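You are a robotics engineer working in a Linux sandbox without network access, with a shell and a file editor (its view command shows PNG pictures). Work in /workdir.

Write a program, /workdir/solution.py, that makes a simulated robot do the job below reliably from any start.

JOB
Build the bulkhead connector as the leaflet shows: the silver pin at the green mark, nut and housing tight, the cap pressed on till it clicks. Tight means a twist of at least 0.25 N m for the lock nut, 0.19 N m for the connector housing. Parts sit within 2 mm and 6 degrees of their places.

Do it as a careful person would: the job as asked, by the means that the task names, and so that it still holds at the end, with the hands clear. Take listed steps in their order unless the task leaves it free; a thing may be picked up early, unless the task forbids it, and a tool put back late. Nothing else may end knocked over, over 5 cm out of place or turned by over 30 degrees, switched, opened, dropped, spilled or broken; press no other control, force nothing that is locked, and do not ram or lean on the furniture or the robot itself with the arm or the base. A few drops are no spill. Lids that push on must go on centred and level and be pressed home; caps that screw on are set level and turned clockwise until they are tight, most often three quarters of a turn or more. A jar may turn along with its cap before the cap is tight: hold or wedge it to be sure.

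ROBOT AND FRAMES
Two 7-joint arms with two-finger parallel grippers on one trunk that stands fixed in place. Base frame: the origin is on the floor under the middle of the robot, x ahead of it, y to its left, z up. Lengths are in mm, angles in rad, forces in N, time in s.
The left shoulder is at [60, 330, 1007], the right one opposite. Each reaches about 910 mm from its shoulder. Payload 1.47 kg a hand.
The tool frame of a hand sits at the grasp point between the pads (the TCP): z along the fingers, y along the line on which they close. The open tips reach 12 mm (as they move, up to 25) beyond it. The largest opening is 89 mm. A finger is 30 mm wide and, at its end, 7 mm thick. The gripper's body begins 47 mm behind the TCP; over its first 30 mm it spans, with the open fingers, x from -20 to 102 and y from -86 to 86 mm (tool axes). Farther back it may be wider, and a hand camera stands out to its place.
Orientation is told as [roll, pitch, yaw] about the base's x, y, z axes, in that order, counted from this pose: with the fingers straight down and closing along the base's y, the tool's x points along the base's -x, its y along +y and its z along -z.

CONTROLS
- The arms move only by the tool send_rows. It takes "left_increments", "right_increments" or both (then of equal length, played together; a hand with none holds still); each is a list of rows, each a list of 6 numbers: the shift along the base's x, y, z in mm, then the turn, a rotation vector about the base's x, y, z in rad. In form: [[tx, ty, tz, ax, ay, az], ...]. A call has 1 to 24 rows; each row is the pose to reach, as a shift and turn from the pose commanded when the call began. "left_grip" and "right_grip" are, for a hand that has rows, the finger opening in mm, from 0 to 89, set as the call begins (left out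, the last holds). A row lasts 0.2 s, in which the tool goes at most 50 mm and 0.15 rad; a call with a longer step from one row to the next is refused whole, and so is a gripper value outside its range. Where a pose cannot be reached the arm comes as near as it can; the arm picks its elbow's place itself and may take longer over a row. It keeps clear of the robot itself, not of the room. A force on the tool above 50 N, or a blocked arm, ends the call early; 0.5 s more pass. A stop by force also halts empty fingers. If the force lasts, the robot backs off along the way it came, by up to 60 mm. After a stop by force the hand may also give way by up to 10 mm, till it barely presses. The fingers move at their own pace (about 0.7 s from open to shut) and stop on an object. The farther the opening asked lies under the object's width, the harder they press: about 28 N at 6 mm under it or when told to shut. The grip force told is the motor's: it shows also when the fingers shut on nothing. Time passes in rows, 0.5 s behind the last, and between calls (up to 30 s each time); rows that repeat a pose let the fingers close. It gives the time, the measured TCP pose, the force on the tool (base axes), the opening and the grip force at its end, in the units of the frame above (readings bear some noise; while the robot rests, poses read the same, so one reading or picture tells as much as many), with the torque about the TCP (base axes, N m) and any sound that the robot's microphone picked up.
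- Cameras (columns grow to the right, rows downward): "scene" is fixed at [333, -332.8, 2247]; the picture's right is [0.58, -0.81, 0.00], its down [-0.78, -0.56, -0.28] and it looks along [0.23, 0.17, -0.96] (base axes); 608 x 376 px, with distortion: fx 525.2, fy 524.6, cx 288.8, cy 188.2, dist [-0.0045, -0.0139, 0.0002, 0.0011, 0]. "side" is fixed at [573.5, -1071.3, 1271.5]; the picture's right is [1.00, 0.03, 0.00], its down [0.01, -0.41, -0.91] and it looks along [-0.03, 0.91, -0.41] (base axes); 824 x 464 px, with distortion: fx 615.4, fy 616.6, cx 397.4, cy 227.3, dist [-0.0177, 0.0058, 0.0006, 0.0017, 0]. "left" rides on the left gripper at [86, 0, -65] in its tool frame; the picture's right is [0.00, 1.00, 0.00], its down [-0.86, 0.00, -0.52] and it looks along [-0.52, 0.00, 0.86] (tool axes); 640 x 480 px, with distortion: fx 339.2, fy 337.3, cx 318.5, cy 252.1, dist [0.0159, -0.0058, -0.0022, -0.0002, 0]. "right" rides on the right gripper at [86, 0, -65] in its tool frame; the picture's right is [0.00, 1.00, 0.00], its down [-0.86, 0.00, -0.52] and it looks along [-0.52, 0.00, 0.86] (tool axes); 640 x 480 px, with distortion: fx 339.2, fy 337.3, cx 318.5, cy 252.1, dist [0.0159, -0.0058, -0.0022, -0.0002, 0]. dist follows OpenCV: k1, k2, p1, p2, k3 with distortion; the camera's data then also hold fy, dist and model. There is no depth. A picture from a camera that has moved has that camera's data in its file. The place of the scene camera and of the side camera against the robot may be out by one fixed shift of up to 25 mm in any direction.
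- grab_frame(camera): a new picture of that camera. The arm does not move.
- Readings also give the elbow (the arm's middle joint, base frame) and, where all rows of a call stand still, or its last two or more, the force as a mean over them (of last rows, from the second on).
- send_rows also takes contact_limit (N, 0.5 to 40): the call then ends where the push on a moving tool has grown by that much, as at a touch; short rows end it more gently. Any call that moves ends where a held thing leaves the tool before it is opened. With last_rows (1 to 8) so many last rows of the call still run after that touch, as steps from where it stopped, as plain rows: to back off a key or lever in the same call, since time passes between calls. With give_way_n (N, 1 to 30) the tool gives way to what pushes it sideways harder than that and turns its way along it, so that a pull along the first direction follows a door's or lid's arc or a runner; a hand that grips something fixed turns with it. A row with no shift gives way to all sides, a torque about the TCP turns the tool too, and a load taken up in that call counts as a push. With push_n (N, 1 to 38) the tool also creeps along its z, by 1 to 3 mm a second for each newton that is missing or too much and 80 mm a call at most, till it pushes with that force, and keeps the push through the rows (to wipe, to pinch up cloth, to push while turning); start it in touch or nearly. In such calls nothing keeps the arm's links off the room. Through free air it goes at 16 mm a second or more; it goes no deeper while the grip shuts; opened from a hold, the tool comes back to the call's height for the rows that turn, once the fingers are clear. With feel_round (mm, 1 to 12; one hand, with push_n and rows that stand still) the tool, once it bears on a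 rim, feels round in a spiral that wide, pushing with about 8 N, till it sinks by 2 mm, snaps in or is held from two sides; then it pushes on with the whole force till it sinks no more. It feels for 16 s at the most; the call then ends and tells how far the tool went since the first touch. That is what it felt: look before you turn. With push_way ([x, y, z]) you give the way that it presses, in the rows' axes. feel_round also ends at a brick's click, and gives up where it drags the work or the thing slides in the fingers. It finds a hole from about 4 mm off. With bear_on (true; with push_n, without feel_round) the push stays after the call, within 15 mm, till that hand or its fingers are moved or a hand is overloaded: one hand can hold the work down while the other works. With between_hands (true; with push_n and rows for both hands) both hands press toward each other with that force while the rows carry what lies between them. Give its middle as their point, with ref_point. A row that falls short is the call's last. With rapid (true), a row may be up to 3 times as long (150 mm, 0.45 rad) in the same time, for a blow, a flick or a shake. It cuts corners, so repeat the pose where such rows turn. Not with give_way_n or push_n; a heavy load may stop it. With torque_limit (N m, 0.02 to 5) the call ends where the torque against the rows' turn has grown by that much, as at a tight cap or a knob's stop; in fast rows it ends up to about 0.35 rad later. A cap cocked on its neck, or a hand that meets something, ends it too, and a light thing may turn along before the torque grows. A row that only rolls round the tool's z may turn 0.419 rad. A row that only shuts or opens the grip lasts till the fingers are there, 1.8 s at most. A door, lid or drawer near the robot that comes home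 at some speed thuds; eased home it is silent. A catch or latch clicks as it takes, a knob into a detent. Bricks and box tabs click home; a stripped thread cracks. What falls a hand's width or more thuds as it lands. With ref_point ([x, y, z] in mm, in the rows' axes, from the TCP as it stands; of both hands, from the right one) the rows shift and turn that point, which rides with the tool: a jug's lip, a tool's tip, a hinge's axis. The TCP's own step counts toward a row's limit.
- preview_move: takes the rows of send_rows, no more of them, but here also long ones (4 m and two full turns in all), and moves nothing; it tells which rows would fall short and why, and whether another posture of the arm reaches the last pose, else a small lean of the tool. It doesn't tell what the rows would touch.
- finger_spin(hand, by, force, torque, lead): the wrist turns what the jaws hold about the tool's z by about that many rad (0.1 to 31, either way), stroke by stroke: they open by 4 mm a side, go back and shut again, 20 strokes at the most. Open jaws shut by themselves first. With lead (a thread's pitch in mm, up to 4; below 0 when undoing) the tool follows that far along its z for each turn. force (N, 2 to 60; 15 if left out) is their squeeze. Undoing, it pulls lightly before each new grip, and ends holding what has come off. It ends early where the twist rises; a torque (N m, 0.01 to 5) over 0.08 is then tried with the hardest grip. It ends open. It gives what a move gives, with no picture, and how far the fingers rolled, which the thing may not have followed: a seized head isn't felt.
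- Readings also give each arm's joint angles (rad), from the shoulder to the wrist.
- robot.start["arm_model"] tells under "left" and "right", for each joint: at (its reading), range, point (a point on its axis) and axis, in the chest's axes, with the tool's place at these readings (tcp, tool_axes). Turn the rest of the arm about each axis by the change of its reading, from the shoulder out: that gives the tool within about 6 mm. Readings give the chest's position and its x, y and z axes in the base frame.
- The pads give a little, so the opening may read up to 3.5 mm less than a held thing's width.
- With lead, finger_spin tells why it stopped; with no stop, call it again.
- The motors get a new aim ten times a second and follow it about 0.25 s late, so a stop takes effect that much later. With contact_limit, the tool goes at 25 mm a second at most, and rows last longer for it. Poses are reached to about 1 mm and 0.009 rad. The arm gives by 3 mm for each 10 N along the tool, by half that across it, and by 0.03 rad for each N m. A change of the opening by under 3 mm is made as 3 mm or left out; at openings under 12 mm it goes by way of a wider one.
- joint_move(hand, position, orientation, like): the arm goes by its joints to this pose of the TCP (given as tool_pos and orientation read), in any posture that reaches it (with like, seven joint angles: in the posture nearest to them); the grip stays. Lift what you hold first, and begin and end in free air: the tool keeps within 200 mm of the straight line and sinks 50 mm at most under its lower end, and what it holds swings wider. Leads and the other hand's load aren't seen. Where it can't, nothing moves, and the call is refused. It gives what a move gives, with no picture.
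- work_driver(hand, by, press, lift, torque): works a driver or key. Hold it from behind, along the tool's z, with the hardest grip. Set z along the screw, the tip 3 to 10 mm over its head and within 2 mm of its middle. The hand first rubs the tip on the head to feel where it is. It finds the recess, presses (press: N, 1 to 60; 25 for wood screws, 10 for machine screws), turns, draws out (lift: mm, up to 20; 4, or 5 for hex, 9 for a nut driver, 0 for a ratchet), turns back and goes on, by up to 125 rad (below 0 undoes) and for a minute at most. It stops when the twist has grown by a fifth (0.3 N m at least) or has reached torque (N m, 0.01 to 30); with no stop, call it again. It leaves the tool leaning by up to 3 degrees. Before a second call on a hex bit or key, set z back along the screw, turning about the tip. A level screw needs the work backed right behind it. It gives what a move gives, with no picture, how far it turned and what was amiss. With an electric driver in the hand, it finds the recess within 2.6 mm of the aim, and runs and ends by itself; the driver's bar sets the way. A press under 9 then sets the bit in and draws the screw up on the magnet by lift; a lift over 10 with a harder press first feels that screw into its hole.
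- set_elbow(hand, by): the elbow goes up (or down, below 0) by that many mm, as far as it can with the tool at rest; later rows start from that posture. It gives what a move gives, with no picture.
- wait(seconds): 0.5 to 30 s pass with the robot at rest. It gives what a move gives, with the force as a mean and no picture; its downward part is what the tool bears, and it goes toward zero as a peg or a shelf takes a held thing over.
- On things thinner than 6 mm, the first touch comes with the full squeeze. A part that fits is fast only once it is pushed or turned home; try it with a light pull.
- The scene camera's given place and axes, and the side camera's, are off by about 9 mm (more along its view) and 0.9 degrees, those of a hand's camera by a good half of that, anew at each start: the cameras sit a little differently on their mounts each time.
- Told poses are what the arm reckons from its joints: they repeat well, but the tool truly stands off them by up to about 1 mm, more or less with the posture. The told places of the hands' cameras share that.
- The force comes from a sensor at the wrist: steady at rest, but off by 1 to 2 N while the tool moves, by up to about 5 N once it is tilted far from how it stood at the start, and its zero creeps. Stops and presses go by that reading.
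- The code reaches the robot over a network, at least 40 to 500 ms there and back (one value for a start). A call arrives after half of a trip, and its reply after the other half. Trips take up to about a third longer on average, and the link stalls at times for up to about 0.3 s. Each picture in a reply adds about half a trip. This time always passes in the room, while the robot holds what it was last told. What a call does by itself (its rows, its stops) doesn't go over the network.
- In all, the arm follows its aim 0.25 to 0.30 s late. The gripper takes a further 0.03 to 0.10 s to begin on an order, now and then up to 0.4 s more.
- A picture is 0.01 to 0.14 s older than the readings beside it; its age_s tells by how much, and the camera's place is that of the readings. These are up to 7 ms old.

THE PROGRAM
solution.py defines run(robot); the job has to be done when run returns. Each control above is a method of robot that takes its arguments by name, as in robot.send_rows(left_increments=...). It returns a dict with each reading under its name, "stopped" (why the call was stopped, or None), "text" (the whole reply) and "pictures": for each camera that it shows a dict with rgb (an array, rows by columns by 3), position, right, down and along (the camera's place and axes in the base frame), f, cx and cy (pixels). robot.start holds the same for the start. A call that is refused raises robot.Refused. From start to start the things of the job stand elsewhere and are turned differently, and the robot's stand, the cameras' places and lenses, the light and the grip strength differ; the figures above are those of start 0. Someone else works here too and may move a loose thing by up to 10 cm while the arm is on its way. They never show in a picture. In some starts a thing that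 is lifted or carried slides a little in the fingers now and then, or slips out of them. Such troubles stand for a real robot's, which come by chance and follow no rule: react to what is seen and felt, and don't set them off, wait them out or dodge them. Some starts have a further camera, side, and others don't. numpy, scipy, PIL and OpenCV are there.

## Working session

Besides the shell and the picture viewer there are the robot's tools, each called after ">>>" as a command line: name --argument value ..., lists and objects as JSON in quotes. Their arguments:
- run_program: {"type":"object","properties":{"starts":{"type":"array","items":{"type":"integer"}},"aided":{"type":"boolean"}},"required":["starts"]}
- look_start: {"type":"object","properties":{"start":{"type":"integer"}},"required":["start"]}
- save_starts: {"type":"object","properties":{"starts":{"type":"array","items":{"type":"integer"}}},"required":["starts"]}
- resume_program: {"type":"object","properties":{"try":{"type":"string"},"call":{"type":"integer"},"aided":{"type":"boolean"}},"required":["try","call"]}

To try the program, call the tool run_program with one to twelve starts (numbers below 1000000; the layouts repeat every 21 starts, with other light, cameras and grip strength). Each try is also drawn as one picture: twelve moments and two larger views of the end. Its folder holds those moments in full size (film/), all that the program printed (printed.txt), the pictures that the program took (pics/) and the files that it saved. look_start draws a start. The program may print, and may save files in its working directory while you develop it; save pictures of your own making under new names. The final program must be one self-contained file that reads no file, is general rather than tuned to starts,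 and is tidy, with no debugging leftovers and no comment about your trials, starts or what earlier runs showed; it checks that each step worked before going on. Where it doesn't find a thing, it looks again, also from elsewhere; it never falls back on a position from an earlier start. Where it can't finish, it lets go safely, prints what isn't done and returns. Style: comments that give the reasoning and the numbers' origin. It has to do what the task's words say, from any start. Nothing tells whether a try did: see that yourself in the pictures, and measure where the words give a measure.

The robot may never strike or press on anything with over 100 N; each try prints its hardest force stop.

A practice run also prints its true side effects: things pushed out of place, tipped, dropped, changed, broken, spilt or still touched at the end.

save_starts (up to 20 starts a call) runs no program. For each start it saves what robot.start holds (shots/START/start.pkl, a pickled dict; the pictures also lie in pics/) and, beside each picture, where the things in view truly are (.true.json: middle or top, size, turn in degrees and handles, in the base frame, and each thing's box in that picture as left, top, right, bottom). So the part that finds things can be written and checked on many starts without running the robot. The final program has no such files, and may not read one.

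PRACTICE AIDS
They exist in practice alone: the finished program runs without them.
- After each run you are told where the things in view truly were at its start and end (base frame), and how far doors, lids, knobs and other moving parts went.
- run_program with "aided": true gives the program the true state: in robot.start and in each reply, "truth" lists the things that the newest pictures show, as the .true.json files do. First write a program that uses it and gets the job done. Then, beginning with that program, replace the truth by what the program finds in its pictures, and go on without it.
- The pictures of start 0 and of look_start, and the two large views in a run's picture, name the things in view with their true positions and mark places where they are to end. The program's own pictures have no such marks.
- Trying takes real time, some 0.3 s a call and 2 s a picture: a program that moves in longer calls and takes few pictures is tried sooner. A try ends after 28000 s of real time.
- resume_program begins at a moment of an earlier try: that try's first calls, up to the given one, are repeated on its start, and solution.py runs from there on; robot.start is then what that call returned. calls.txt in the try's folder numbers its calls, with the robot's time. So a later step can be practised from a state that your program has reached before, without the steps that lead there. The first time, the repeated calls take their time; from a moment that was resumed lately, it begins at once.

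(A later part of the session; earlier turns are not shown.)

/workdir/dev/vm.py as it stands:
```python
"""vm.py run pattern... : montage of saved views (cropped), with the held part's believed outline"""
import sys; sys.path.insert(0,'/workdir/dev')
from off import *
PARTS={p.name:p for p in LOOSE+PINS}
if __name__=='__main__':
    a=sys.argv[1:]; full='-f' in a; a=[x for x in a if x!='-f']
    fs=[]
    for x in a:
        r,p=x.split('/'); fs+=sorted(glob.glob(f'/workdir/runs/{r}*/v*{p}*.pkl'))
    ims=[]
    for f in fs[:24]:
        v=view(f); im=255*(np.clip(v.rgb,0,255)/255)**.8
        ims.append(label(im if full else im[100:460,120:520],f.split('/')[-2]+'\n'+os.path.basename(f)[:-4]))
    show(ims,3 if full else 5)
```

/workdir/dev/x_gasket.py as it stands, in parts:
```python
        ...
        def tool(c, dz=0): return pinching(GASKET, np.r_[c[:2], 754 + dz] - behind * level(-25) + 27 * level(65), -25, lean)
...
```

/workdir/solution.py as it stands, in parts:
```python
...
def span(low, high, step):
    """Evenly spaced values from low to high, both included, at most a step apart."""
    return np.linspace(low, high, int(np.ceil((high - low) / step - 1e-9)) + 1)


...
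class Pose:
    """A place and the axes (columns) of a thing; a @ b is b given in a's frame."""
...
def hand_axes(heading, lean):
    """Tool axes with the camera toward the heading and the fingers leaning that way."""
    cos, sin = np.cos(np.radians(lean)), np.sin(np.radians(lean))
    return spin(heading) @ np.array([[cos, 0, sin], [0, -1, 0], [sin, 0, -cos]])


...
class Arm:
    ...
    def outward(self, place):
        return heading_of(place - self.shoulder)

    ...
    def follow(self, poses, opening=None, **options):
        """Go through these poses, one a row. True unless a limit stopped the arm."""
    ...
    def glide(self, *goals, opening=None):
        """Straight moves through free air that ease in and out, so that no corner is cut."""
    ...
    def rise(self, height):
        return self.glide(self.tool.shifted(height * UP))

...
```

View /workdir/pics/m.png

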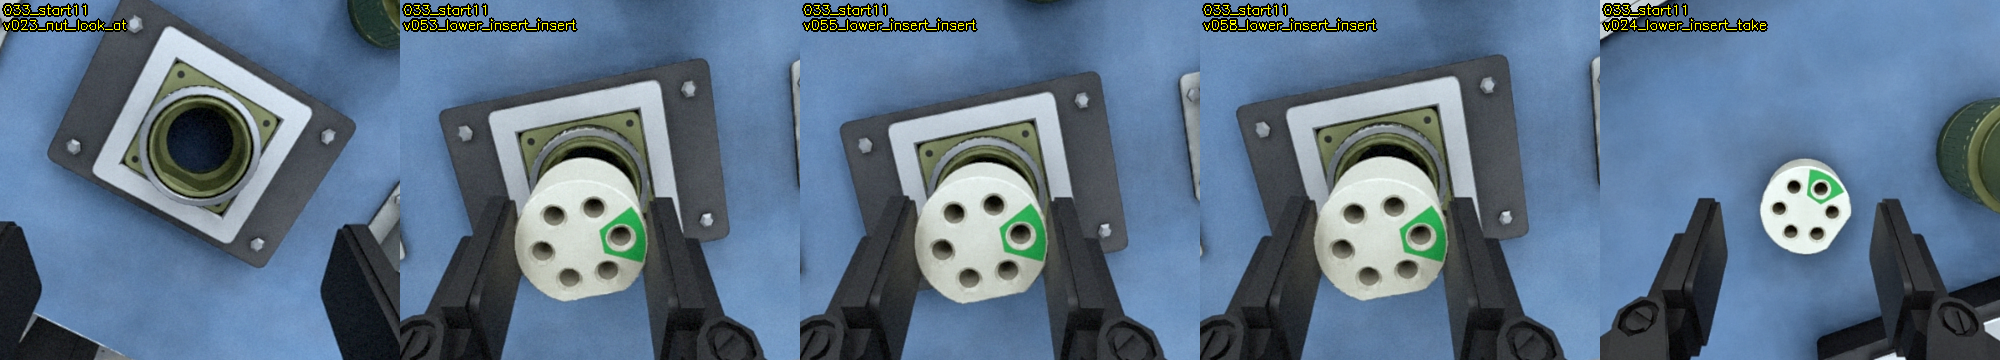

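```bash
cd /workdir; cat dev/joints.py; grep -n "STEP" runs/033_start11/log.txt; awk '/STEP nut/{f=1} /STEP lower/{g++} f' runs/033_start11/log.txt | cut -c1-220 | grep -v "look v" | awk '/STEP lower/{c=1} {a[NR]=$0} c{n++} n==75{exit} END{for(i=NR-90;i<=NR;i++)print a[i]}' | grep -v " bear " | grep -v find_fallen | head -70
```

```text
import sys; sys.path.insert(0,'/workdir/dev')
from off import *
for f in sorted(glob.glob(f'runs/{sys.argv[1]}/v*.pkl'))[int(sys.argv[2]):int(sys.argv[3])]:
    r=pickle.load(open(f,'rb')); h=list(r['pictures'])[0]; st=r['state']; t=tool_of(st,h)
    print(os.path.basename(f)[:-4].ljust(26),h[0],t.at.round(),'h%4.0f lean%4.0f'%(t.yaw,np.degrees(np.arcsin(t.axes[2,0]))),np.array(st[h+'_joint angles']),np.round(st[h+'_elbow']))
1:STEP survey call 0 cpu 0
21:STEP gasket call 35 cpu 13
55:STEP nut call 76 cpu 15
223:STEP lower_insert call 291 cpu 16
    l tighten t603 n14 [662.1  -2.7 793.1] e [-3.1 -5.   2.8] h-128 F [-4.9 -3.8  3.4] Mz 0.1 w 57.2 28.0 
    l grip t605 n1 [662.   -2.8 793. ] e [-0.1 -0.1 -0.1] h-128 F [ 0.3  0.3 -0.1] Mz 0.02 w 71.2 0.2 
    l glide t616 n47 [668.6   7.7 789.2] e [ 3.4  5.4 -2.3] h91 F [ 0.  -0.1  0.1] Mz 0.01 w 71.2 0.0 
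    l grip t618 n1 [665.5   6.2 791.5] e [-3.1 -1.5  2.3] h91 F [-8.5  1.8  5.3] Mz -0.06 w 58.0 28.2 
    l tighten t619 n39 [665.9   6.1 788.7] e [ 0.7  3.8 -1.6] h79 F [0.1 0.4 0.2] Mz 0.0 w 57.6 28.1 ['stopped in row 3 (left hand): the torque grew by the amount asked; the commanded pose is now the measured one']
    l grip t634 n1 [667.5   5.6 789.2] e [ 0.   0.1 -0.1] h63 F [0.2 0.2 0.2] Mz 0.0 w 71.2 0.0 
STEP lower_insert call 291 cpu 16
 take lower insert left h-21 lean 25 -> h-56 lean 25 gap 7 [797.3  48.4 740. ] yaw -54.3 tilt 0.0 to [665.2   2.3 768. ] spare 38 127
  resight [796.   45.6 740. ] yaw -54.6 tilt 0.0 [0.99] err [-1.2  0.2  0.5] dyaw 0.4 truetilt 0
    l lower t646 n7 [790.8  47.7 785.8] e [ 0.6 -0.1  0.1] h-21 F [ 0.3 -0.3  0.5] Mz 0.0 w 56.4 0.1 
    l grip t648 n1 [790.8  47.8 786.2] e [0.  0.1 0.4] h-21 F [ 0.2 -0.1  0.5] Mz 0.0 w 42.0 27.0 
    l glide t650 n7 [790.7  48.  843.9] e [-0.1  0.2  0.7] h-21 F [0.3 0.  0. ] Mz -0.01 w 35.2 0.1 ['stopped in row 7 (left hand): the held thing left the tool; the commanded pose is now the measured one']
    l _ t652 n10 [691.3  15.9 843.2] e [-0.4 -0.5 -0.2] h-48 F [0.6 0.2 0.2] Mz -0.03 w 35.2 0.2 
    l _ t654 n4 [662.3   7.4 843.4] e [0.3 0.5 0.2] h-56 F [ 0.3 -0.1  0.2] Mz -0.01 w 47.2 0.1 
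PRINT FORCED lower insert 0.8; looking again
  SEEK lower insert trust True True fallen True [797.3 154.7 756.3] yaw 31.8 tilt 89.8 axis h-58 err [-1.5  2.6  1.3] dyaw 1.8 truetilt 180 cpu 4
 take lower insert left h-58 lean 31 -> h-120 lean 31 gap 7 [797.3 154.7 756.3] yaw 31.8 tilt 89.8 to [587.8 163.4 761.1] spare 42 132
    l lower t707 n14 [800.7 149.5 774.7] e [-0.2  0.5 -0.6] h-58 F [0.2 0.2 0.6] Mz -0.02 w 55.6 0.0 
    l grip t709 n1 [800.8 149.5 775.2] e [0.1 0.  0.5] h-58 F [0.2 0.2 0.7] Mz -0.01 w 42.0 26.9 
  set_down [587.8 163.4 761.1] yaw -30.0 tilt 90.0
    l glide t714 n17 [600.8 156.9 807. ] e [16.2 -1.   7. ] h-115 F [0.2 0.1 0.4] Mz 0.0 w 35.6 0.1 ['stopped in row 11 (left hand): the held thing left the tool; the commanded pose is now the measured one']
PRINT the lower insert slipped out of the fingers; looking again
  SEEK lower insert trust False True fallen True [625.   84.6 756.9] yaw 156.7 tilt 90.0 axis h67 err [ 1.3 -1.2  2.8] dyaw 129.7 truetilt 0 cpu 4
 take lower insert left h-113 lean 45 -> h16 lean -25 gap 7 [625.   84.6 756.9] yaw 156.7 tilt 90.0 to [577.9  95.1 747.1] spare 75 61
    l lower t778 n14 [634.9 107.3 775.1] e [ 0.1 -0.1 -0.1] h-113 F [ 0.1  0.5 -0.1] Mz 0.01 w 56.0 0.0 
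    l grip t780 n1 [634.9 107.2 774.9] e [ 0.  -0.1 -0.2] h-113 F [0.1 0.7 0.1] Mz 0.02 w 42.0 27.2 
  set_down [577.9  95.1 747.1] yaw -64.1 tilt 20.0
    l lower t800 n18 [587.2  97.2 779.9] e [ 1.1 -0.1  9.5] h16 F [ 0.1 -0.1  1. ] Mz 0.02 w 42.0 26.8 ['stopped in row 16 (left hand): F']
    l grip t801 n1 [587.1  97.3 779.8] e [-0.1  0.1 -0.1] h16 F [-0.2  0.4  0.4] Mz 0.03 w 52.0 0.1 
  SEEK lower insert trust True True fallen True [566.8  93.4 761.5] yaw -72.7 tilt 91.0 axis h17 err [-0.2  0.3 -1.6] dyaw -178.7 truetilt 90 cpu 4
 take lower insert left h17 lean -20 -> h-134 lean 51 gap 7 [566.8  93.4 761.5] yaw -72.7 tilt 91.0 to [574.9  98.5 747.2] spare 80 52
    l lower t862 n14 [587.5  99.6 779.2] e [ 0.8  0.2 -0.1] h17 F [-0.2 -0.1  0.3] Mz -0.01 w 56.0 0.0 
    l grip t864 n1 [587.5  99.7 779.2] e [0.  0.1 0. ] h17 F [ 0.  -0.1  0.4] Mz 0.0 w 42.0 27.7 
  set_down [574.9  98.5 747.2] yaw 99.8 tilt 20.0
    l lower t885 n18 [582.6 104.9 772.5] e [ 0.7 -0.3  5. ] h-134 F [0.2 0.4 1.2] Mz 0.05 w 42.0 27.3 ['stopped in row 18 (left hand): F']
    l grip t886 n1 [582.6 104.9 772.5] e [0. 0. 0.] h-134 F [0.4 0.3 0.3] Mz -0.02 w 52.0 0.0 
  SEEK lower insert trust True True fallen False [571.1  94.1 740. ] yaw 1.8 tilt 0.0 axis h14 err [0.1 0.1 0.5] dyaw -0.2 truetilt 0 cpu 0
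 take lower insert right h80 lean 19 -> h-12 lean 19 gap 7 [571.1  94.1 740. ] yaw 1.8 tilt 0.0 to [665.2   2.3 768. ] spare 122 95
  resight [570.5  94.8 740. ] yaw 1.6 tilt 0.0 [0.99] err [-0.5  0.8  0.5] dyaw -0.4 truetilt 0
    r lower t913 n7 [569.4  88.7 785.2] e [0.1 0.3 0. ] h80 F [ 0.2 -0.7 -0.6] Mz 0.02 w 56.0 0.1 
    r grip t915 n1 [569.4  88.8 785.6] e [0.  0.1 0.4] h80 F [ 0.4 -0.8 -0.5] Mz 0.03 w 42.0 27.0 
  inhand lower insert moved [0. 0. 0.] [0. 0. 0.] [0.73, 0.73] | before err [-0.6  1.5  0.3] dyaw -0.6 truetilt 0 | after err [-0.6  1.5  0.3] dyaw -0.6 truetilt 0
  anchor [664.8   1.8 740. ] yaw 0.1 tilt 0.0 | shell [-0.4  0.   0. ] yaw -0.4 tilt 0.0 [([665.0, 0.0], 179.0)] [1.0, 1.0]
    r lower t930 n26 [659.1   4.4 828.5] e [ 0.6  0.9 15.1] h-12 F [ 0.9 -0.9 -0.3] Mz 0.04 w 42.0 27.7 ['stopped in row 21 (right hand): F']
    r lower t934 n12 [659.6   3.4 828.5] e [ 0.1  0.2 15.1] h-12 F [ 0.4 -0.9 -0.3] Mz 0.04 w 42.0 27.3 ['stopped in row 7 (right hand): F']
    r lower t940 n13 [658.    4.5 828.3] e [ 0.5  0.8 14.9] h-12 F [ 0.8 -1.4 -0.1] Mz 0.05 w 42.0 27.1 ['stopped in row 7 (right hand): F']
    r lower t944 n12 [658.8   3.7 828.5] e [ 0.4  0.6 15.1] h-9 F [ 0.6 -1.1 -0.1] Mz 0.04 w 42.0 27.2 ['stopped in row 7 (right hand): F']
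    r lower t949 n12 [659.1   4.2 828.6] e [ 0.5  0.4 15.2] h-15 F [ 0.4 -1.1 -0.3] Mz 0.04 w 42.0 27.4 ['stopped in row 6 (right hand): F']
    r lower t954 n13 [659.    4.7 828.4] e [ 0.3  0.4 15. ] h-12 F [ 0.5 -1.3 -0.7] Mz 0.05 w 42.0 27.3 ['stopped in row 6 (right hand): F']
    r lower t959 n13 [658.8   2.9 826.8] e [ 0.5  0.3 13.4] h-12 F [ 0.7 -1.  -0.3] Mz 0.04 w 42.0 27.2 ['stopped in row 8 (right hand): F']
    r lower t963 n11 [660.1   2.9 828.3] e [-0.3 -0.1 14.9] h-12 F [-0.5 -1.7 -1.7] Mz 0.07 w 42.0 27.4 ['stopped in row 4 (right hand): F']
    r lower t968 n13 [656.6   3.7 828.8] e [ 0.1 -0.2 15.4] h-13 F [ 0.8 -1.2 -1.2] Mz 0.04 w 42.0 27.9 ['stopped in row 7 (right hand): F']
  inhand lower insert moved [-2.2  0.3  0.6] [0.  5.7 0.1] [0.83, 0.8] | before err [ 0.4  0.9 -0.5] dyaw -0.0 truetilt 5 | after err [-0.2  1.3 -0.1] dyaw 0.1 truetilt 5
  anchor [664.8   1.8 740. ] yaw 0.0 tilt 0.0 | shell [-0.7  0.   0. ] yaw 0.0 tilt 0.0 [([665.0, 0.0], 180.0)] [1.0, 1.0]
  inhand lower insert moved [0. 0. 0.] [0. 0. 0.] [0.76, 0.76] | before err [-0.3  1.8  0.2] dyaw 0.1 truetilt 0 | after err [-0.3  1.8  0.2] dyaw 0.1 truetilt 0
  anchor [664.8   1.8 740. ] yaw -0.0 tilt 0.0 | shell [-0.6 -0.   0. ] yaw 0.1 tilt 0.0 [([665.0, 0.0], 180.0)] [1.0, 1.0]
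    r lower t984 n26 [656.6   3.4 827.6] e [ 0.6 -0.2 13.7] h-12 F [ 0.9 -0.9 -0.5] Mz 0.05 w 42.0 27.2 ['stopped in row 21 (right hand): F']
    r lower t989 n11 [657.6   4.2 827.8] e [ 0.6  0.8 13.9] h-12 F [ 0.6 -1.3 -0.3] Mz 0.06 w 42.0 27.9 ['stopped in row 7 (right hand): F']
    r lower t994 n12 [655.2   3.9 827.7] e [ 0.2  0.1 13.8] h-12 F [ 0.9 -1.4  0.2] Mz 0.06 w 42.0 27.3 ['stopped in row 7 (right hand): F']
    r lower t998 n12 [656.1   3.7 827.6] e [ 0.2  0.5 13.7] h-9 F [ 1.  -1.4 -0.5] Mz 0.07 w 42.0 27.4 ['stopped in row 7 (right hand): F']
    r lower t1003 n12 [656.3   4.6 827.6] e [ 0.2  0.6 13.7] h-15 F [ 1.  -1.  -0.3] Mz 0.06 w 42.0 27.1 ['stopped in row 7 (right hand): F']
    r lower t1008 n12 [656.6   4.8 827.6] e [ 0.4  0.3 13.7] h-12 F [ 0.4 -1.4  0.2] Mz 0.06 w 42.0 27.6 ['stopped in row 6 (right hand): F']
    r lower t1013 n12 [656.4   3.8 826.3] e [ 0.6  1.1 12.4] h-12 F [ 0.9 -1.4 -0.2] Mz 0.05 w 42.0 27.0 ['stopped in row 7 (right hand): F']
    r lower t1018 n10 [658.3   4.1 827.8] e [ 0.3  0.9 13.9] h-12 F [ 0.8 -1.6 -0.2] Mz 0.07 w 42.0 27.2 ['stopped in row 5 (right hand): F']
    r lower t1023 n12 [654.8   3.8 827.6] e [ 0.8 -0.2 13.7] h-12 F [ 0.8 -1.3  0.3] Mz 0.07 w 42.0 28.3 ['stopped in row 6 (right hand): F']
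  set_down [570.5  94.8 740. ] yaw 1.6 tilt 0.0
    r lower t1038 n18 [569.5  87.6 784.6] e [0.5 1.  6.2] h79 F [ 0.3 -1.6 -0.1] Mz 0.05 w 42.0 27.9 ['stopped in row 18 (right hand): F']
    r grip t1039 n1 [568.   86.6 784.7] e [-1.5 -1.   0.1] h79 F [ 0.2 -1.3 -0.5] Mz 0.03 w 52.0 0.1 
  SEEK lower insert trust True True fallen False [571.2  93.9 740. ] yaw 1.6 tilt 0.0 axis h-16 err [ 0.2 -0.1  0.5] dyaw -0.4 truetilt 0 cpu 1
 take lower insert right h80 lean 19 -> h-12 lean 19 gap 7 [571.2  93.9 740. ] yaw 1.6 tilt 0.0 to [664.2   1.8 768. ] spare 123 96
```

```bash
cd /workdir; python dev/joints.py 033_start11 14 27; head -c 1500 runs/033_start11/calls.txt; echo; sed -n '100,104p' runs/033_start11/calls.txt | cut -c1-400; for r in runs/02[5-8]* runs/03[0-3]*; do echo -n "$r: "; grep -E " tighten " $r/log.txt 2>/dev/null | python -c "
import sys,re,numpy as np
o=[]
for l in sys.stdin:
    m=re.search(r' e \[(.*?)\]',l); e=np.array(m.group(1).split(),float); o.append(l.split()[0]+'%.0f'%np.hypot(*e[:2]))
print(' '.join(o))"; done
```

```text
v015_survey_look_at        r [ 665. -181.  898.] h  13 lean  10 [ 0.08  0.46  0.19  1.69 -0.11  0.83  0.09] [ 235. -306. 1246.]
v016_gasket_take           l [680. 192. 808.] h -35 lean  19 [ 0.04  0.58  0.17  1.84  0.11  0.43 -0.53] [ 264.  312. 1223.]
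v017_gasket_look_at        l [ 640.   72. 1029.] h   0 lean  31 [ 0.6   0.21 -0.14  1.8  -0.33  0.68  0.69] [ 155.  273. 1283.]
v018_gasket_take           l [694. 104. 795.] h -90 lean  19 [ 0.02  0.86  0.33  1.37  0.09  0.86 -1.41] [ 314.  308. 1160.]
v019_gasket_insert         l [680.  24. 825.] h -29 lean  19 [ 0.51  0.7  -0.06  1.58  0.09  0.53 -0.1 ] [ 261.  221. 1197.]
v020_gasket_insert         l [676.  24. 822.] h -30 lean  24 [ 0.55  0.67 -0.1   1.7   0.06  0.36 -0.07] [ 252.  218. 1205.]
v021_nut_take              r [566. 157. 793.] h  44 lean  19 [ 0.56  0.81  0.26  1.51 -0.35  0.53  0.21] [ 263. -188. 1171.]
v022_nut_insert            r [663.   0. 823.] h  29 lean  19 [ 0.32  0.7   0.22  1.59 -0.25  0.53  0.15] [ 274. -248. 1197.]
v023_nut_look_at           r [640.  -6. 859.] h  29 lean  20 [ 0.3   0.57  0.24  1.72 -0.23  0.53  0.15] [ 248. -259. 1227.]
v024_lower_insert_take     l [791.  51. 819.] h -21 lean  25 [ 0.31  1.    0.08  1.11 -0.12  0.59  0.07] [ 320.  241. 1120.]
v025_lower_insert_look_at  l [ 624.    8. 1028.] h   0 lean  31 [ 0.52  0.27  0.08  1.7  -0.46  0.76  0.86] [ 170.  262. 1275.]
v026_lower_insert_seek_fallen l [ 661.  350. 1041.] h  -0 lean  31 [ 0.09  0.06 -0.13  1.97  0.03  0.58 -0.05] [ 129.  330. 1297.]
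v027_lower_insert_seek_fallen l [ 661.   99. 1040.] h  -0 lean  31 [ 0.38  0.22  0.04  1.76 -0.34  0.69  0.62] [ 165.  286. 1282.]
1 3.4 s joint_move
2 7.2 s joint_move
3 9.7 s send_rows
4 9.9 s grab_frame
5 12.9 s send_rows
6 13.1 s grab_frame
7 16.9 s send_rows
8 20.2 s send_rows
9 20.4 s grab_frame
10 23.4 s send_rows
11 23.6 s grab_frame
12 27.1 s send_rows
13 31.1 s send_rows
14 31.3 s grab_frame
15 35.1 s send_rows
16 35.3 s grab_frame
17 40.1 s send_rows
18 40.3 s grab_frame
19 45.2 s send_rows
20 45.4 s grab_frame
21 49.2 s send_rows
22 49.5 s grab_frame
23 54.8 s send_rows
24 59.7 s send_rows
25 59.9 s grab_frame
26 63.7 s send_rows
27 63.9 s grab_frame
28 68.5 s send_rows
29 68.7 s grab_frame
30 73.3 s send_rows
31 73.6 s grab_frame
32 77.4 s send_rows
33 77.6 s grab_frame
34 90.1 s send_rows
35 90.3 s grab_frame
36 93.7 s send_rows
37 97.1 s send_rows
38 97.2 s grab_frame
39 99.1 s send_rows
40 102.7 s send_rows
41 103.8 s send_rows
42 104.9 s send_rows
43 107.0 s send_rows
44 108.5 s send_rows
45 110.0 s send_rows
46 112.3 s send_rows
47 115.1 s send_rows
48 115.2 s grab_frame
49 121.4 s send_rows
50 123.5 s send_rows
51 123.7 s grab_frame
52 125.5 s send_rows
53 128.9 s send_rows
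54 130.0 s send_rows
55 131.1 s send_rows
56 133.2 s send_rows
57 136.7 s send_rows
58 136.9 s grab_frame
59 139.3 s send_rows
60 139.5 s grab_frame
61 140.8 s send_rows
62 141.9 s send_rows
63 143.6 s send_rows
64 144.7 s send_rows
65 146.4 s send_rows
66 151.5 s send_rows
67 153.0 s send_rows
68 154.9 s send_rows
69 158.6 s send_rows
70 160.9 s send_rows
71 163.0 s send_rows
72 167.7 s send_rows
73 169.6 s send_ro
100 233.2 s send_rows
101 237.4 s send_rows
102 238.5 s send_rows
103 243.6 s send_rows
104 248.7 s send_rows
runs/025_start10: r1 r2 r2 r1 r1 r2 r1 r2 r1 r1 r2 r2 r0 r1 r1 r2 r1
runs/025_start11: l1 l1 l1 l1 l1 l1 l0
runs/025_start12: l0 l0 l0 l0 l0 l0 l0 r1 r1 r1 r1 r0
runs/025_start13: 
runs/025_start14: l0 l0 l1 l0 l1 l1 l0 r0 r0 r1 r1 r0
runs/025_start6: 
runs/026_start13: r1 r1 r1 r1 r1 r1 r0 r1 r1 r1 r0 r1
runs/026_start15: 
runs/026_start16: l1 l1 l0 l1 l1 l1 l1 l1 l0 l0 l0 l1
runs/026_start17: r0 r0 r0 r0 r0 r0 r0
runs/026_start18: l0 l0 l0 l0 l0 l0 l0 l0 l0 l0 l0 l1
runs/026_start19: 
runs/026_start20: 
runs/026_start6: l1 l0 l0 l0 l1 l0 l0
runs/027_start15: 
runs/027_start19: 
runs/027_start20: 
runs/028_start19: 
runs/028_start20: 
runs/030_start11: 
runs/030_start15: 
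runs/030_start6: l0 l1 l1 l1 l2 l2 l3
runs/031_start11: 
runs/032_start11: 
runs/033_start11: l4 l3 l5 l5 l6 l1 l3 l3 l4 l5 l6 l6 l6 l5 l7 l8 l3 l4 l6 l4
runs/033_start15: l1 l1 l1 l1 l2 l1 l0
runs/033_start17: r0 r0 r1 r0 r1 r0 r0
```

```bash
cd /workdir; sed -n '78,98p' runs/033_start11/calls.txt | tr '\n' ';'; cat src/[a-y]_*.py > solution.py; cat >> solution.py <<'E'
np.set_printoptions(precision=2, suppress=True, linewidth=200)
def run(robot):
    a = Arm(robot, 'left')
    P = lambda t: print(t, a.tool.at, 'h%.0f tilt %.1f' % (a.tool.yaw, a.tool.tilt), a.joints, a.reply['left_elbow'])
    P('start'); print(robot.start.get('arm_model', {}).get('left'))
    a.rise(30); at = np.array([665., 2, a.tool.at[2]]); out = a.outward(at)
    for k in range(4):
        a.glide(Pose(at, hand_axes(out + 120, 0))); P('back')
        a.follow([Pose(at, hand_axes(out + 120 - x, 0)) for x in span(0, 110, 5.7)[1:]]); P('mid')
        a.follow([Pose(at, hand_axes(out + 120 - x, 0)) for x in span(110, 220, 5.7)[1:]]); P('fwd'); print([l for l in a.reply['text'].split('\n') if not l.startswith(('left_','right_','chest'))])
E
```

```text
78 187.9 s send_rows;79 190.4 s send_rows;80 190.6 s grab_frame;81 192.4 s send_rows;82 194.2 s send_rows;83 195.8 s send_rows;84 198.0 s send_rows;85 200.7 s send_rows;86 200.8 s grab_frame;87 202.2 s send_rows;88 203.5 s send_rows;89 207.5 s send_rows;90 208.6 s send_rows;91 210.1 s send_rows;92 212.2 s send_rows;93 212.4 s grab_frame;94 217.1 s send_rows;95 222.2 s send_rows;96 223.2 s send_rows;97 225.1 s send_rows;98 226.8 s send_rows;
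```

>>> resume_program --try "033_start11" --call 93

```text
start 11: the program crashed; ended at 221 s after 5 calls; force stops 0; side effects: none; picture: runs/035_start11/film.png
truly, at the start (base frame, mm): flange gasket middle [662.0, 172.0, 756.0], turned -93.0 degrees; lower insert middle [798.0, 46.0, 755.0], turned -55.0 degrees; earth pin middle [685.0, -185.0, 787.0], turned -90.0 degrees; contact pin middle [685.0, -221.0, 785.0], turned -90.0 degrees; contact pin middle [645.0, -149.0, 785.0], turned -90.0 degrees; contact pin middle [645.0, -185.0, 785.0], turned -90.0 degrees; contact pin middle [645.0, -221.0, 785.0], turned -90.0 degrees; contact pin middle [685.0, -149.0, 785.0], turned -90.0 degrees; seal disc middle [547.0, 270.0, 744.0], turned 108.0 degrees; upper insert middle [666.0, 289.0, 747.0], turned -172.0 degrees; coding ring middle [822.0, -159.0, 745.0], turned -105.0 degrees; lock nut middle [566.0, 157.0, 745.0], turned 64.0 degrees; connector housing middle [786.0, -56.0, 770.0], turned 146.0 degrees; dust cap middle [735.0, -319.0, 747.0], turned -122.0 degrees; connector shell middle [665.0, 0.0, 763.0], turned -90.0 degrees
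truly, at the end (base frame, mm): flange gasket middle [665.0, 1.0, 766.0], turned -33.0 degrees; lower insert middle [798.0, 46.0, 755.0], turned -55.0 degrees; earth pin middle [685.0, -185.0, 787.0], turned -90.0 degrees; contact pin middle [685.0, -221.0, 785.0], turned -90.0 degrees; contact pin middle [645.0, -149.0, 785.0], turned -90.0 degrees; contact pin middle [645.0, -185.0, 785.0], turned -90.0 degrees; contact pin middle [645.0, -221.0, 785.0], turned -90.0 degrees; contact pin middle [685.0, -149.0, 785.0], turned -90.0 degrees; seal disc middle [547.0, 270.0, 744.0], turned 108.0 degrees; upper insert middle [666.0, 289.0, 747.0], turned -172.0 degrees; coding ring middle [822.0, -159.0, 745.0], turned -105.0 degrees; lock nut middle [665.0, 1.0, 780.0], turned 49.0 degrees; connector housing middle [786.0, -56.0, 770.0], turned 146.0 degrees; dust cap middle [735.0, -319.0, 747.0], turned -122.0 degrees; connector shell middle [665.0, 1.0, 763.0], turned -90.0 degrees; connector leaflet middle [1009.0, 117.0, 873.0], turned -81.0 degrees
start [650.1 470.  980.2] h-0 tilt 170.3 [0.023, 0.344, -0.319, 1.623, 0.178, 1.033, -0.356] [205.9, 343.1, 1266.0]
{'at': [1.61775, -0.47665, -1.19433, 2.08811, -0.46478, 1.27287, -2.52968], 'range': [[-3.05433, 3.05433], [-2.02458, 2.05949], [-3.05433, 3.05433], [-0.05236, 3.15905], [-3.05433, 3.05433], [-1.65806, 3.10669], [-3.05433, 3.05433]], 'point': [[60.0, 330.0, 0.0], [60.0, 330.0, 0.0], [66.3, 464.3, 260.3], [114.3, 444.9, 269.2], [419.1, 273.8, 235.2], [419.1, 273.8, 235.2], [481.5, 230.3, 138.3]], 'axis': [[0.0, 0.0, -1.0], [0.9989, -0.0469, 0.0], [-0.0215, -0.4584, -0.8885], [0.406, 0.8081, -0.4267], [-0.7834, 0.5482, 0.2928], [0.5738, 0.819, 0.002], [-0.0019, -0.0012, 1.0]], 'slides': [False, False, False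, False, False, False, False], 'tcp': [481.8, 230.5, -11.5], 'tool_axes': [[-1.0, -0.0008, -0.0019], [-0.0008, 1.0, 0.0012], [0.0019, 0.0012, -1.0]]}
back [ 662.5   31.7 1009.5] h86 tilt 179.1 [0.515, 1.047, -0.309, 0.319, 0.258, 1.796, 1.916] [309.9, 207.1, 1110.0]
mid [ 661.7   29.3 1008.9] h86 tilt 179.1 [0.529, 1.026, -0.312, 0.365, 0.257, 1.775, 1.916] [307.1, 204.9, 1116.2]
Traceback (most recent call last):
  File "solution.py", line 1618, in run
    a.follow([Pose(at, hand_axes(out + 120 - x, 0)) for x in span(110, 220, 5.7)[1:]]); P('fwd'); print([l for l in a.reply['text'].split('\n') if not l.startswith(('left_','right_','chest'))])
    ~~~~~~~~^^^^^^^^^^^^^^^^^^^^^^^^^^^^^^^^^^^^^^^^^^^^^^^^^^^^^^^^^^^^^^^^^^^^^^^^^^
  File "solution.py", line 784, in follow
    self._note(self.robot.send_rows(**options))
               ~~~~~~~~~~~~~~~~~~~~^^^^^^^^^^^
Refused: row 1 steps farther than a row can; nothing moved
```

>>> resume_program --try "033_start11" --call 98

```text
start 11: the program ran to its end; ended at 302 s after 19 calls; force stops 0; side effects: none; picture: runs/036_start11/film.png
truly, at the start (base frame, mm): flange gasket middle [662.0, 172.0, 756.0], turned -93.0 degrees; lower insert middle [798.0, 46.0, 755.0], turned -55.0 degrees; earth pin middle [685.0, -185.0, 787.0], turned -90.0 degrees; contact pin middle [685.0, -221.0, 785.0], turned -90.0 degrees; contact pin middle [645.0, -149.0, 785.0], turned -90.0 degrees; contact pin middle [645.0, -185.0, 785.0], turned -90.0 degrees; contact pin middle [645.0, -221.0, 785.0], turned -90.0 degrees; contact pin middle [685.0, -149.0, 785.0], turned -90.0 degrees; seal disc middle [547.0, 270.0, 744.0], turned 108.0 degrees; upper insert middle [666.0, 289.0, 747.0], turned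 -172.0 degrees; coding ring middle [822.0, -159.0, 745.0], turned -105.0 degrees; lock nut middle [566.0, 157.0, 745.0], turned 64.0 degrees; connector housing middle [786.0, -56.0, 770.0], turned 146.0 degrees; dust cap middle [735.0, -319.0, 747.0], turned -122.0 degrees; connector shell middle [665.0, 0.0, 763.0], turned -90.0 degrees
truly, at the end (base frame, mm): flange gasket middle [665.0, 1.0, 766.0], turned -33.0 degrees; lower insert middle [798.0, 46.0, 755.0], turned -55.0 degrees; earth pin middle [685.0, -185.0, 787.0], turned -90.0 degrees; contact pin middle [685.0, -221.0, 785.0], turned -90.0 degrees; contact pin middle [645.0, -149.0, 785.0], turned -90.0 degrees; contact pin middle [645.0, -185.0, 785.0], turned -90.0 degrees; contact pin middle [645.0, -221.0, 785.0], turned -90.0 degrees; contact pin middle [685.0, -149.0, 785.0], turned -90.0 degrees; seal disc middle [547.0, 270.0, 744.0], turned 108.0 degrees; upper insert middle [666.0, 289.0, 747.0], turned -172.0 degrees; coding ring middle [822.0, -159.0, 745.0], turned -105.0 degrees; lock nut middle [665.0, 1.0, 780.0], turned 49.0 degrees; connector housing middle [786.0, -56.0, 770.0], turned 146.0 degrees; dust cap middle [735.0, -319.0, 747.0], turned -122.0 degrees; connector shell middle [665.0, 1.0, 763.0], turned -90.0 degrees; connector leaflet middle [1009.0, 117.0, 873.0], turned -81.0 degrees
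122, 1.951] [283.9, 170.1, 1121.0]
{'at': [1.61775, -0.47665, -1.19433, 2.08811, -0.46478, 1.27287, -2.52968], 'range': [[-3.05433, 3.05433], [-2.02458, 2.05949], [-3.05433, 3.05433], [-0.05236, 3.15905], [-3.05433, 3.05433], [-1.65806, 3.10669], [-3.05433, 3.05433]], 'point': [[60.0, 330.0, 0.0], [60.0, 330.0, 0.0], [66.3, 464.3, 260.3], [114.3, 444.9, 269.2], [419.1, 273.8, 235.2], [419.1, 273.8, 235.2], [481.5, 230.3, 138.3]], 'axis': [[0.0, 0.0, -1.0], [0.9989, -0.0469, 0.0], [-0.0215, -0.4584, -0.8885], [0.406, 0.8081, -0.4267], [-0.7834, 0.5482, 0.2928], [0.5738, 0.819, 0.002], [-0.0019, -0.0012, 1.0]], 'slides': [False, False, False, False, False, False, False], 'tcp': [481.8, 230.5, -11.5], 'tool_axes': [[-1.0, -0.0008, -0.0019], [-0.0008, 1.0, 0.0012], [0.0019, 0.0012, -1.0]]}
back [665.1   2.  821.5] h91 tilt 179.8 [0.682, 0.972, -0.344, 1.038, 0.309, 1.178, 1.958] [280.2, 173.0, 1130.9]
mid [664.9   1.6 821.9] h-19 tilt 179.8 [0.52, 0.941, -0.044, 1.051, 0.04, 1.15, 0.154] [293.1, 199.1, 1137.2]
fwd [664.7   1.9 821.9] h-128 tilt 179.8 [0.333, 0.958, 0.297, 1.052, -0.264, 1.162, -1.627] [309.0, 228.0, 1133.9]
['time: 239.3', "left joints allow a turn about the tool's z of: [1.571, -5.061]"]
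back [665.3   1.9 821.4] h91 tilt 179.7 [0.684, 0.967, -0.344, 1.049, 0.307, 1.169, 1.955] [280.0, 172.9, 1133.1]
mid [665.    1.6 821.5] h-18 tilt 179.7 [0.525, 0.941, -0.049, 1.051, 0.038, 1.15, 0.166] [292.9, 198.1, 1137.0]
fwd [665.1   2.5 822.5] h-129 tilt 179.9 [0.333, 0.962, 0.297, 1.042, -0.262, 1.171, -1.635] [309.2, 227.1, 1134.1]
['time: 260.3', "left joints allow a turn about the tool's z of: [1.571, -5.061]"]
back [664.9   1.8 821.2] h92 tilt 179.6 [0.688, 0.963, -0.346, 1.056, 0.311, 1.162, 1.958] [279.1, 172.9, 1133.9]
mid [665.2   1.6 821.2] h-18 tilt 179.6 [0.525, 0.939, -0.047, 1.054, 0.035, 1.145, 0.164] [292.9, 197.9, 1137.1]
fwd [665.    3.  822.1] h-129 tilt 179.8 [0.333, 0.962, 0.297, 1.042, -0.265, 1.173, -1.634] [309.0, 226.9, 1133.1]
['time: 281.2', "left joints allow a turn about the tool's z of: [1.571, -5.061]"]
back [665.3   1.5 821.7] h91 tilt 179.8 [0.686, 0.967, -0.342, 1.045, 0.305, 1.169, 1.958] [280.0, 173.1, 1133.0]
mid [664.    2.  821.1] h-18 tilt 179.8 [0.518, 0.935, -0.038, 1.063, 0.033, 1.141, 0.161] [293.1, 199.1, 1139.1]
fwd [665.1   1.2 823. ] h-128 tilt 179.7 [0.33, 0.958, 0.304, 1.051, -0.267, 1.162, -1.625] [309.1, 228.0, 1135.1]
['time: 302.2', "left joints allow a turn about the tool's z of: [1.571, -5.061]"]
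```

```bash
cd /workdir; awk '/STEP lower/{f=1} f' runs/033_start17/log.txt | cut -c1-220 | head -60; ls runs/033_start15/*.pkl | tail -42 | head -14; python dev/vm.py 033_start17/04[3-9] 033_start17/05 033_start15/0[4-5][0-9]_pins_look
```

```text
STEP lower_insert call 176 cpu 21
 take lower insert left h-132 lean 19 -> h42 lean 19 gap 7 [560.5 226.3 740. ] yaw 96.0 tilt 0.0 to [665.1  -0.3 768. ] spare 163 58
  look v033_lower_insert_take call 181
  resight [559.9 226.7 740. ] yaw 96.2 tilt 0.0 [0.98] err [ 0.9 -0.4  0.5] dyaw 0.2 truetilt 0
    l lower t453 n7 [564.9 231.7 785.1] e [ 0.7  0.1 -0.1] h-131 F [ 0.2  0.2 -0.2] Mz 0.01 w 55.1 0.1 
    l grip t454 n1 [564.9 231.8 785.1] e [0.  0.1 0. ] h-131 F [ 0.2  0.2 -0.1] Mz 0.01 w 42.1 17.9 
    l _ t465 n37 [657.3   1.6 842.4] e [-0.1  0.5  0.3] h38 F [ 0.2  0.1 -0.4] Mz 0.01 w 42.1 18.0 
    l _ t467 n4 [659.8  -4.9 841.4] e [-0.1  0.3 -0.7] h43 F [0.  0.1 0.2] Mz 0.01 w 54.3 0.1 
PRINT FORCED lower insert 1.0; looking again
  look v034_lower_insert_look_at call 192
  look v035_lower_insert_seek_fallen call 195
  look v036_lower_insert_seek_fallen call 197
  look v037_lower_insert_seek_fallen call 200
  look v038_lower_insert_seek_fallen call 202
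  find_fallen -0.32 4 [664.8 168.7 758.2] tilt 10
  look v039_lower_insert_look_at call 205
  look v040_lower_insert_look_at call 207
  look v041_lower_insert_look_at call 210
  look v042_lower_insert_look_at call 212
  look v043_lower_insert_look_at call 214
  look v044_lower_insert_look_at call 216
  look v045_lower_insert_look_at call 218
  look v046_lower_insert_look_at call 220
  look v047_lower_insert_look_at call 223
  look v048_lower_insert_look_at call 225
  look v049_lower_insert_look_at call 227
  look v050_lower_insert_look_at call 229
  SEEK lower insert trust True False fallen False None   cpu 7
  look v051_lower_insert_look_at call 231
  anchor [665.   -0.4 740. ] yaw -0.1 tilt 0.0 | shell [-0.1 -0.   0. ] yaw -0.5 tilt 0.0 [([665.0, 0.0], -91.0)] [0.98, 1.0]
  inspect lower insert want 24 None [0.24] err [ -2.1   1.6 -15.5] dyaw 6.3 truetilt 42
    r glide t567 n6 [665.7   1.6 843. ] e [ 0.8  2.  13.8] h29 F [-4.8 -1.6 15.8] Mz 0.03 w 0.0 18.6 
    r lower t568 n13 [665.5   1.4 843.5] e [ 0.6  1.8 26.3] h29 F [-0.8 -0.5  2.5] Mz 0.02 w 0.0 18.9 ['stopped in row 4 (right hand): F']
    r press t570 n8 [666.7   2.  843.1] e [ 1.2  0.6 -0.4] h29 F [-4.5 -2.5 10.3] Mz 0.03 w 0.0 18.3 
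    r glide t572 n6 [666.1   1.3 863.7] e [-0.6 -0.7 -6.4] h29 F [-0.3 -0.1  0.5] Mz 0.01 w 0.0 18.8 
  press lower insert (10, 0) above 23.9
  look v052_lower_insert_look_at call 241
  anchor [664.7  -0.7 740. ] yaw -0.0 tilt 0.0 | shell [-0. -0.  0.] yaw -0.5 tilt 0.0 [([665.0, 0.0], -91.0)] [0.98, 1.0]
  inspect lower insert want 24 None [0.27] err [ -2.3   1.3 -14.5] dyaw 6.5 truetilt 39
    r glide t597 n6 [664.6   1.  842.6] e [-0.1  1.7 13.4] h119 F [-6.  -1.5 16.6] Mz 0.08 w 0.0 17.1 
    r lower t598 n13 [665.    2.4 842.5] e [ 0.3  3.1 25.3] h119 F [-0.8 -0.3  2.1] Mz 0.01 w 0.0 18.7 ['stopped in row 4 (right hand): F']
    r press t600 n8 [665.4   3.6 841.7] e [ 0.4  1.2 -0.8] h119 F [-3.6 -1.   9.8] Mz 0.0 w 0.0 18.7 
    r glide t602 n6 [666.1   2.9 861.2] e [ 0.7 -0.7 -7.5] h119 F [-0.2 -0.1  0.3] Mz 0.01 w 0.0 18.5 
  press lower insert (10, 90) above 22.5
  look v053_lower_insert_look_at call 253
  anchor [664.9  -0.5 740. ] yaw -0.0 tilt 0.0 | shell [-0.1 -0.1  0. ] yaw -0.5 tilt 0.0 [([665.0, 0.0], -90.0)] [0.98, 0.94]
  inspect lower insert want 24 None [0.18] err [ -3.2   0.4 -13.5] dyaw 5.5 truetilt 33
    r glide t627 n6 [667.3   1.  839.1] e [2.5 1.6 9.9] h73 F [ 0.8  1.5 10.7] Mz -0.01 w 0.0 18.9 
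    r lower t628 n11 [664.9  -0.9 835.7] e [ 0.1 -0.3 18.5] h74 F [-0.1 -0.2  1.1] Mz 0.02 w 0.0 18.7 ['stopped in row 3 (right hand): the force on the tool passed its limit at 50 N (the readings are from after the stop)
    r press t631 n8 [666.3  -0.4 834.9] e [ 1.4  0.5 -0.8] h73 F [-1.8 -1.8  9.6] Mz 0.01 w 0.0 18.8 
    r glide t632 n6 [665.4  -1.  854.8] e [-0.9 -0.6 -7.1] h74 F [-0.3  0.   0.5] Mz 0.01 w 0.0 18.9 
  press lower insert (10, 45) above 15.7
  look v054_lower_insert_look_at call 264
  anchor [664.9  -0.5 740. ] yaw -0.0 tilt 0.0 | shell [-0.4  0.2  0. ] yaw -0.1 tilt 0.0 [([665.0, 0.0], -90.0)] [0.98, 1.0]
  inspect lower insert want 24 None [0.07] err [ -2.5  -0.3 -13.5] dyaw 1.8 truetilt 20
PRINT Stopped: the lower insert does not sit in its place. Not done: lower insert, pins, seal disc, upper insert, housing, coding ring, cap.
END call 266 cpu 29
runs/033_start15/v039_nut_look_at.pkl
runs/033_start15/v040_nut_look_at.pkl
runs/033_start15/v041_nut_look_at.pkl
runs/033_start15/v042_nut_take.pkl
runs/033_start15/v043_nut_insert.pkl
runs/033_start15/v044_nut_look_at.pkl
runs/033_start15/v045_lower_insert_take.pkl
runs/033_start15/v046_lower_insert_look_at.pkl
runs/033_start15/v047_lower_insert_take.pkl
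runs/033_start15/v048_lower_insert_insert.pkl
runs/033_start15/v049_lower_insert_look_at.pkl
runs/033_start15/v050_pins_take.pkl
runs/033_start15/v051_pins_look_at.pkl
runs/033_start15/v052_pins_seek_fallen.pkl
```

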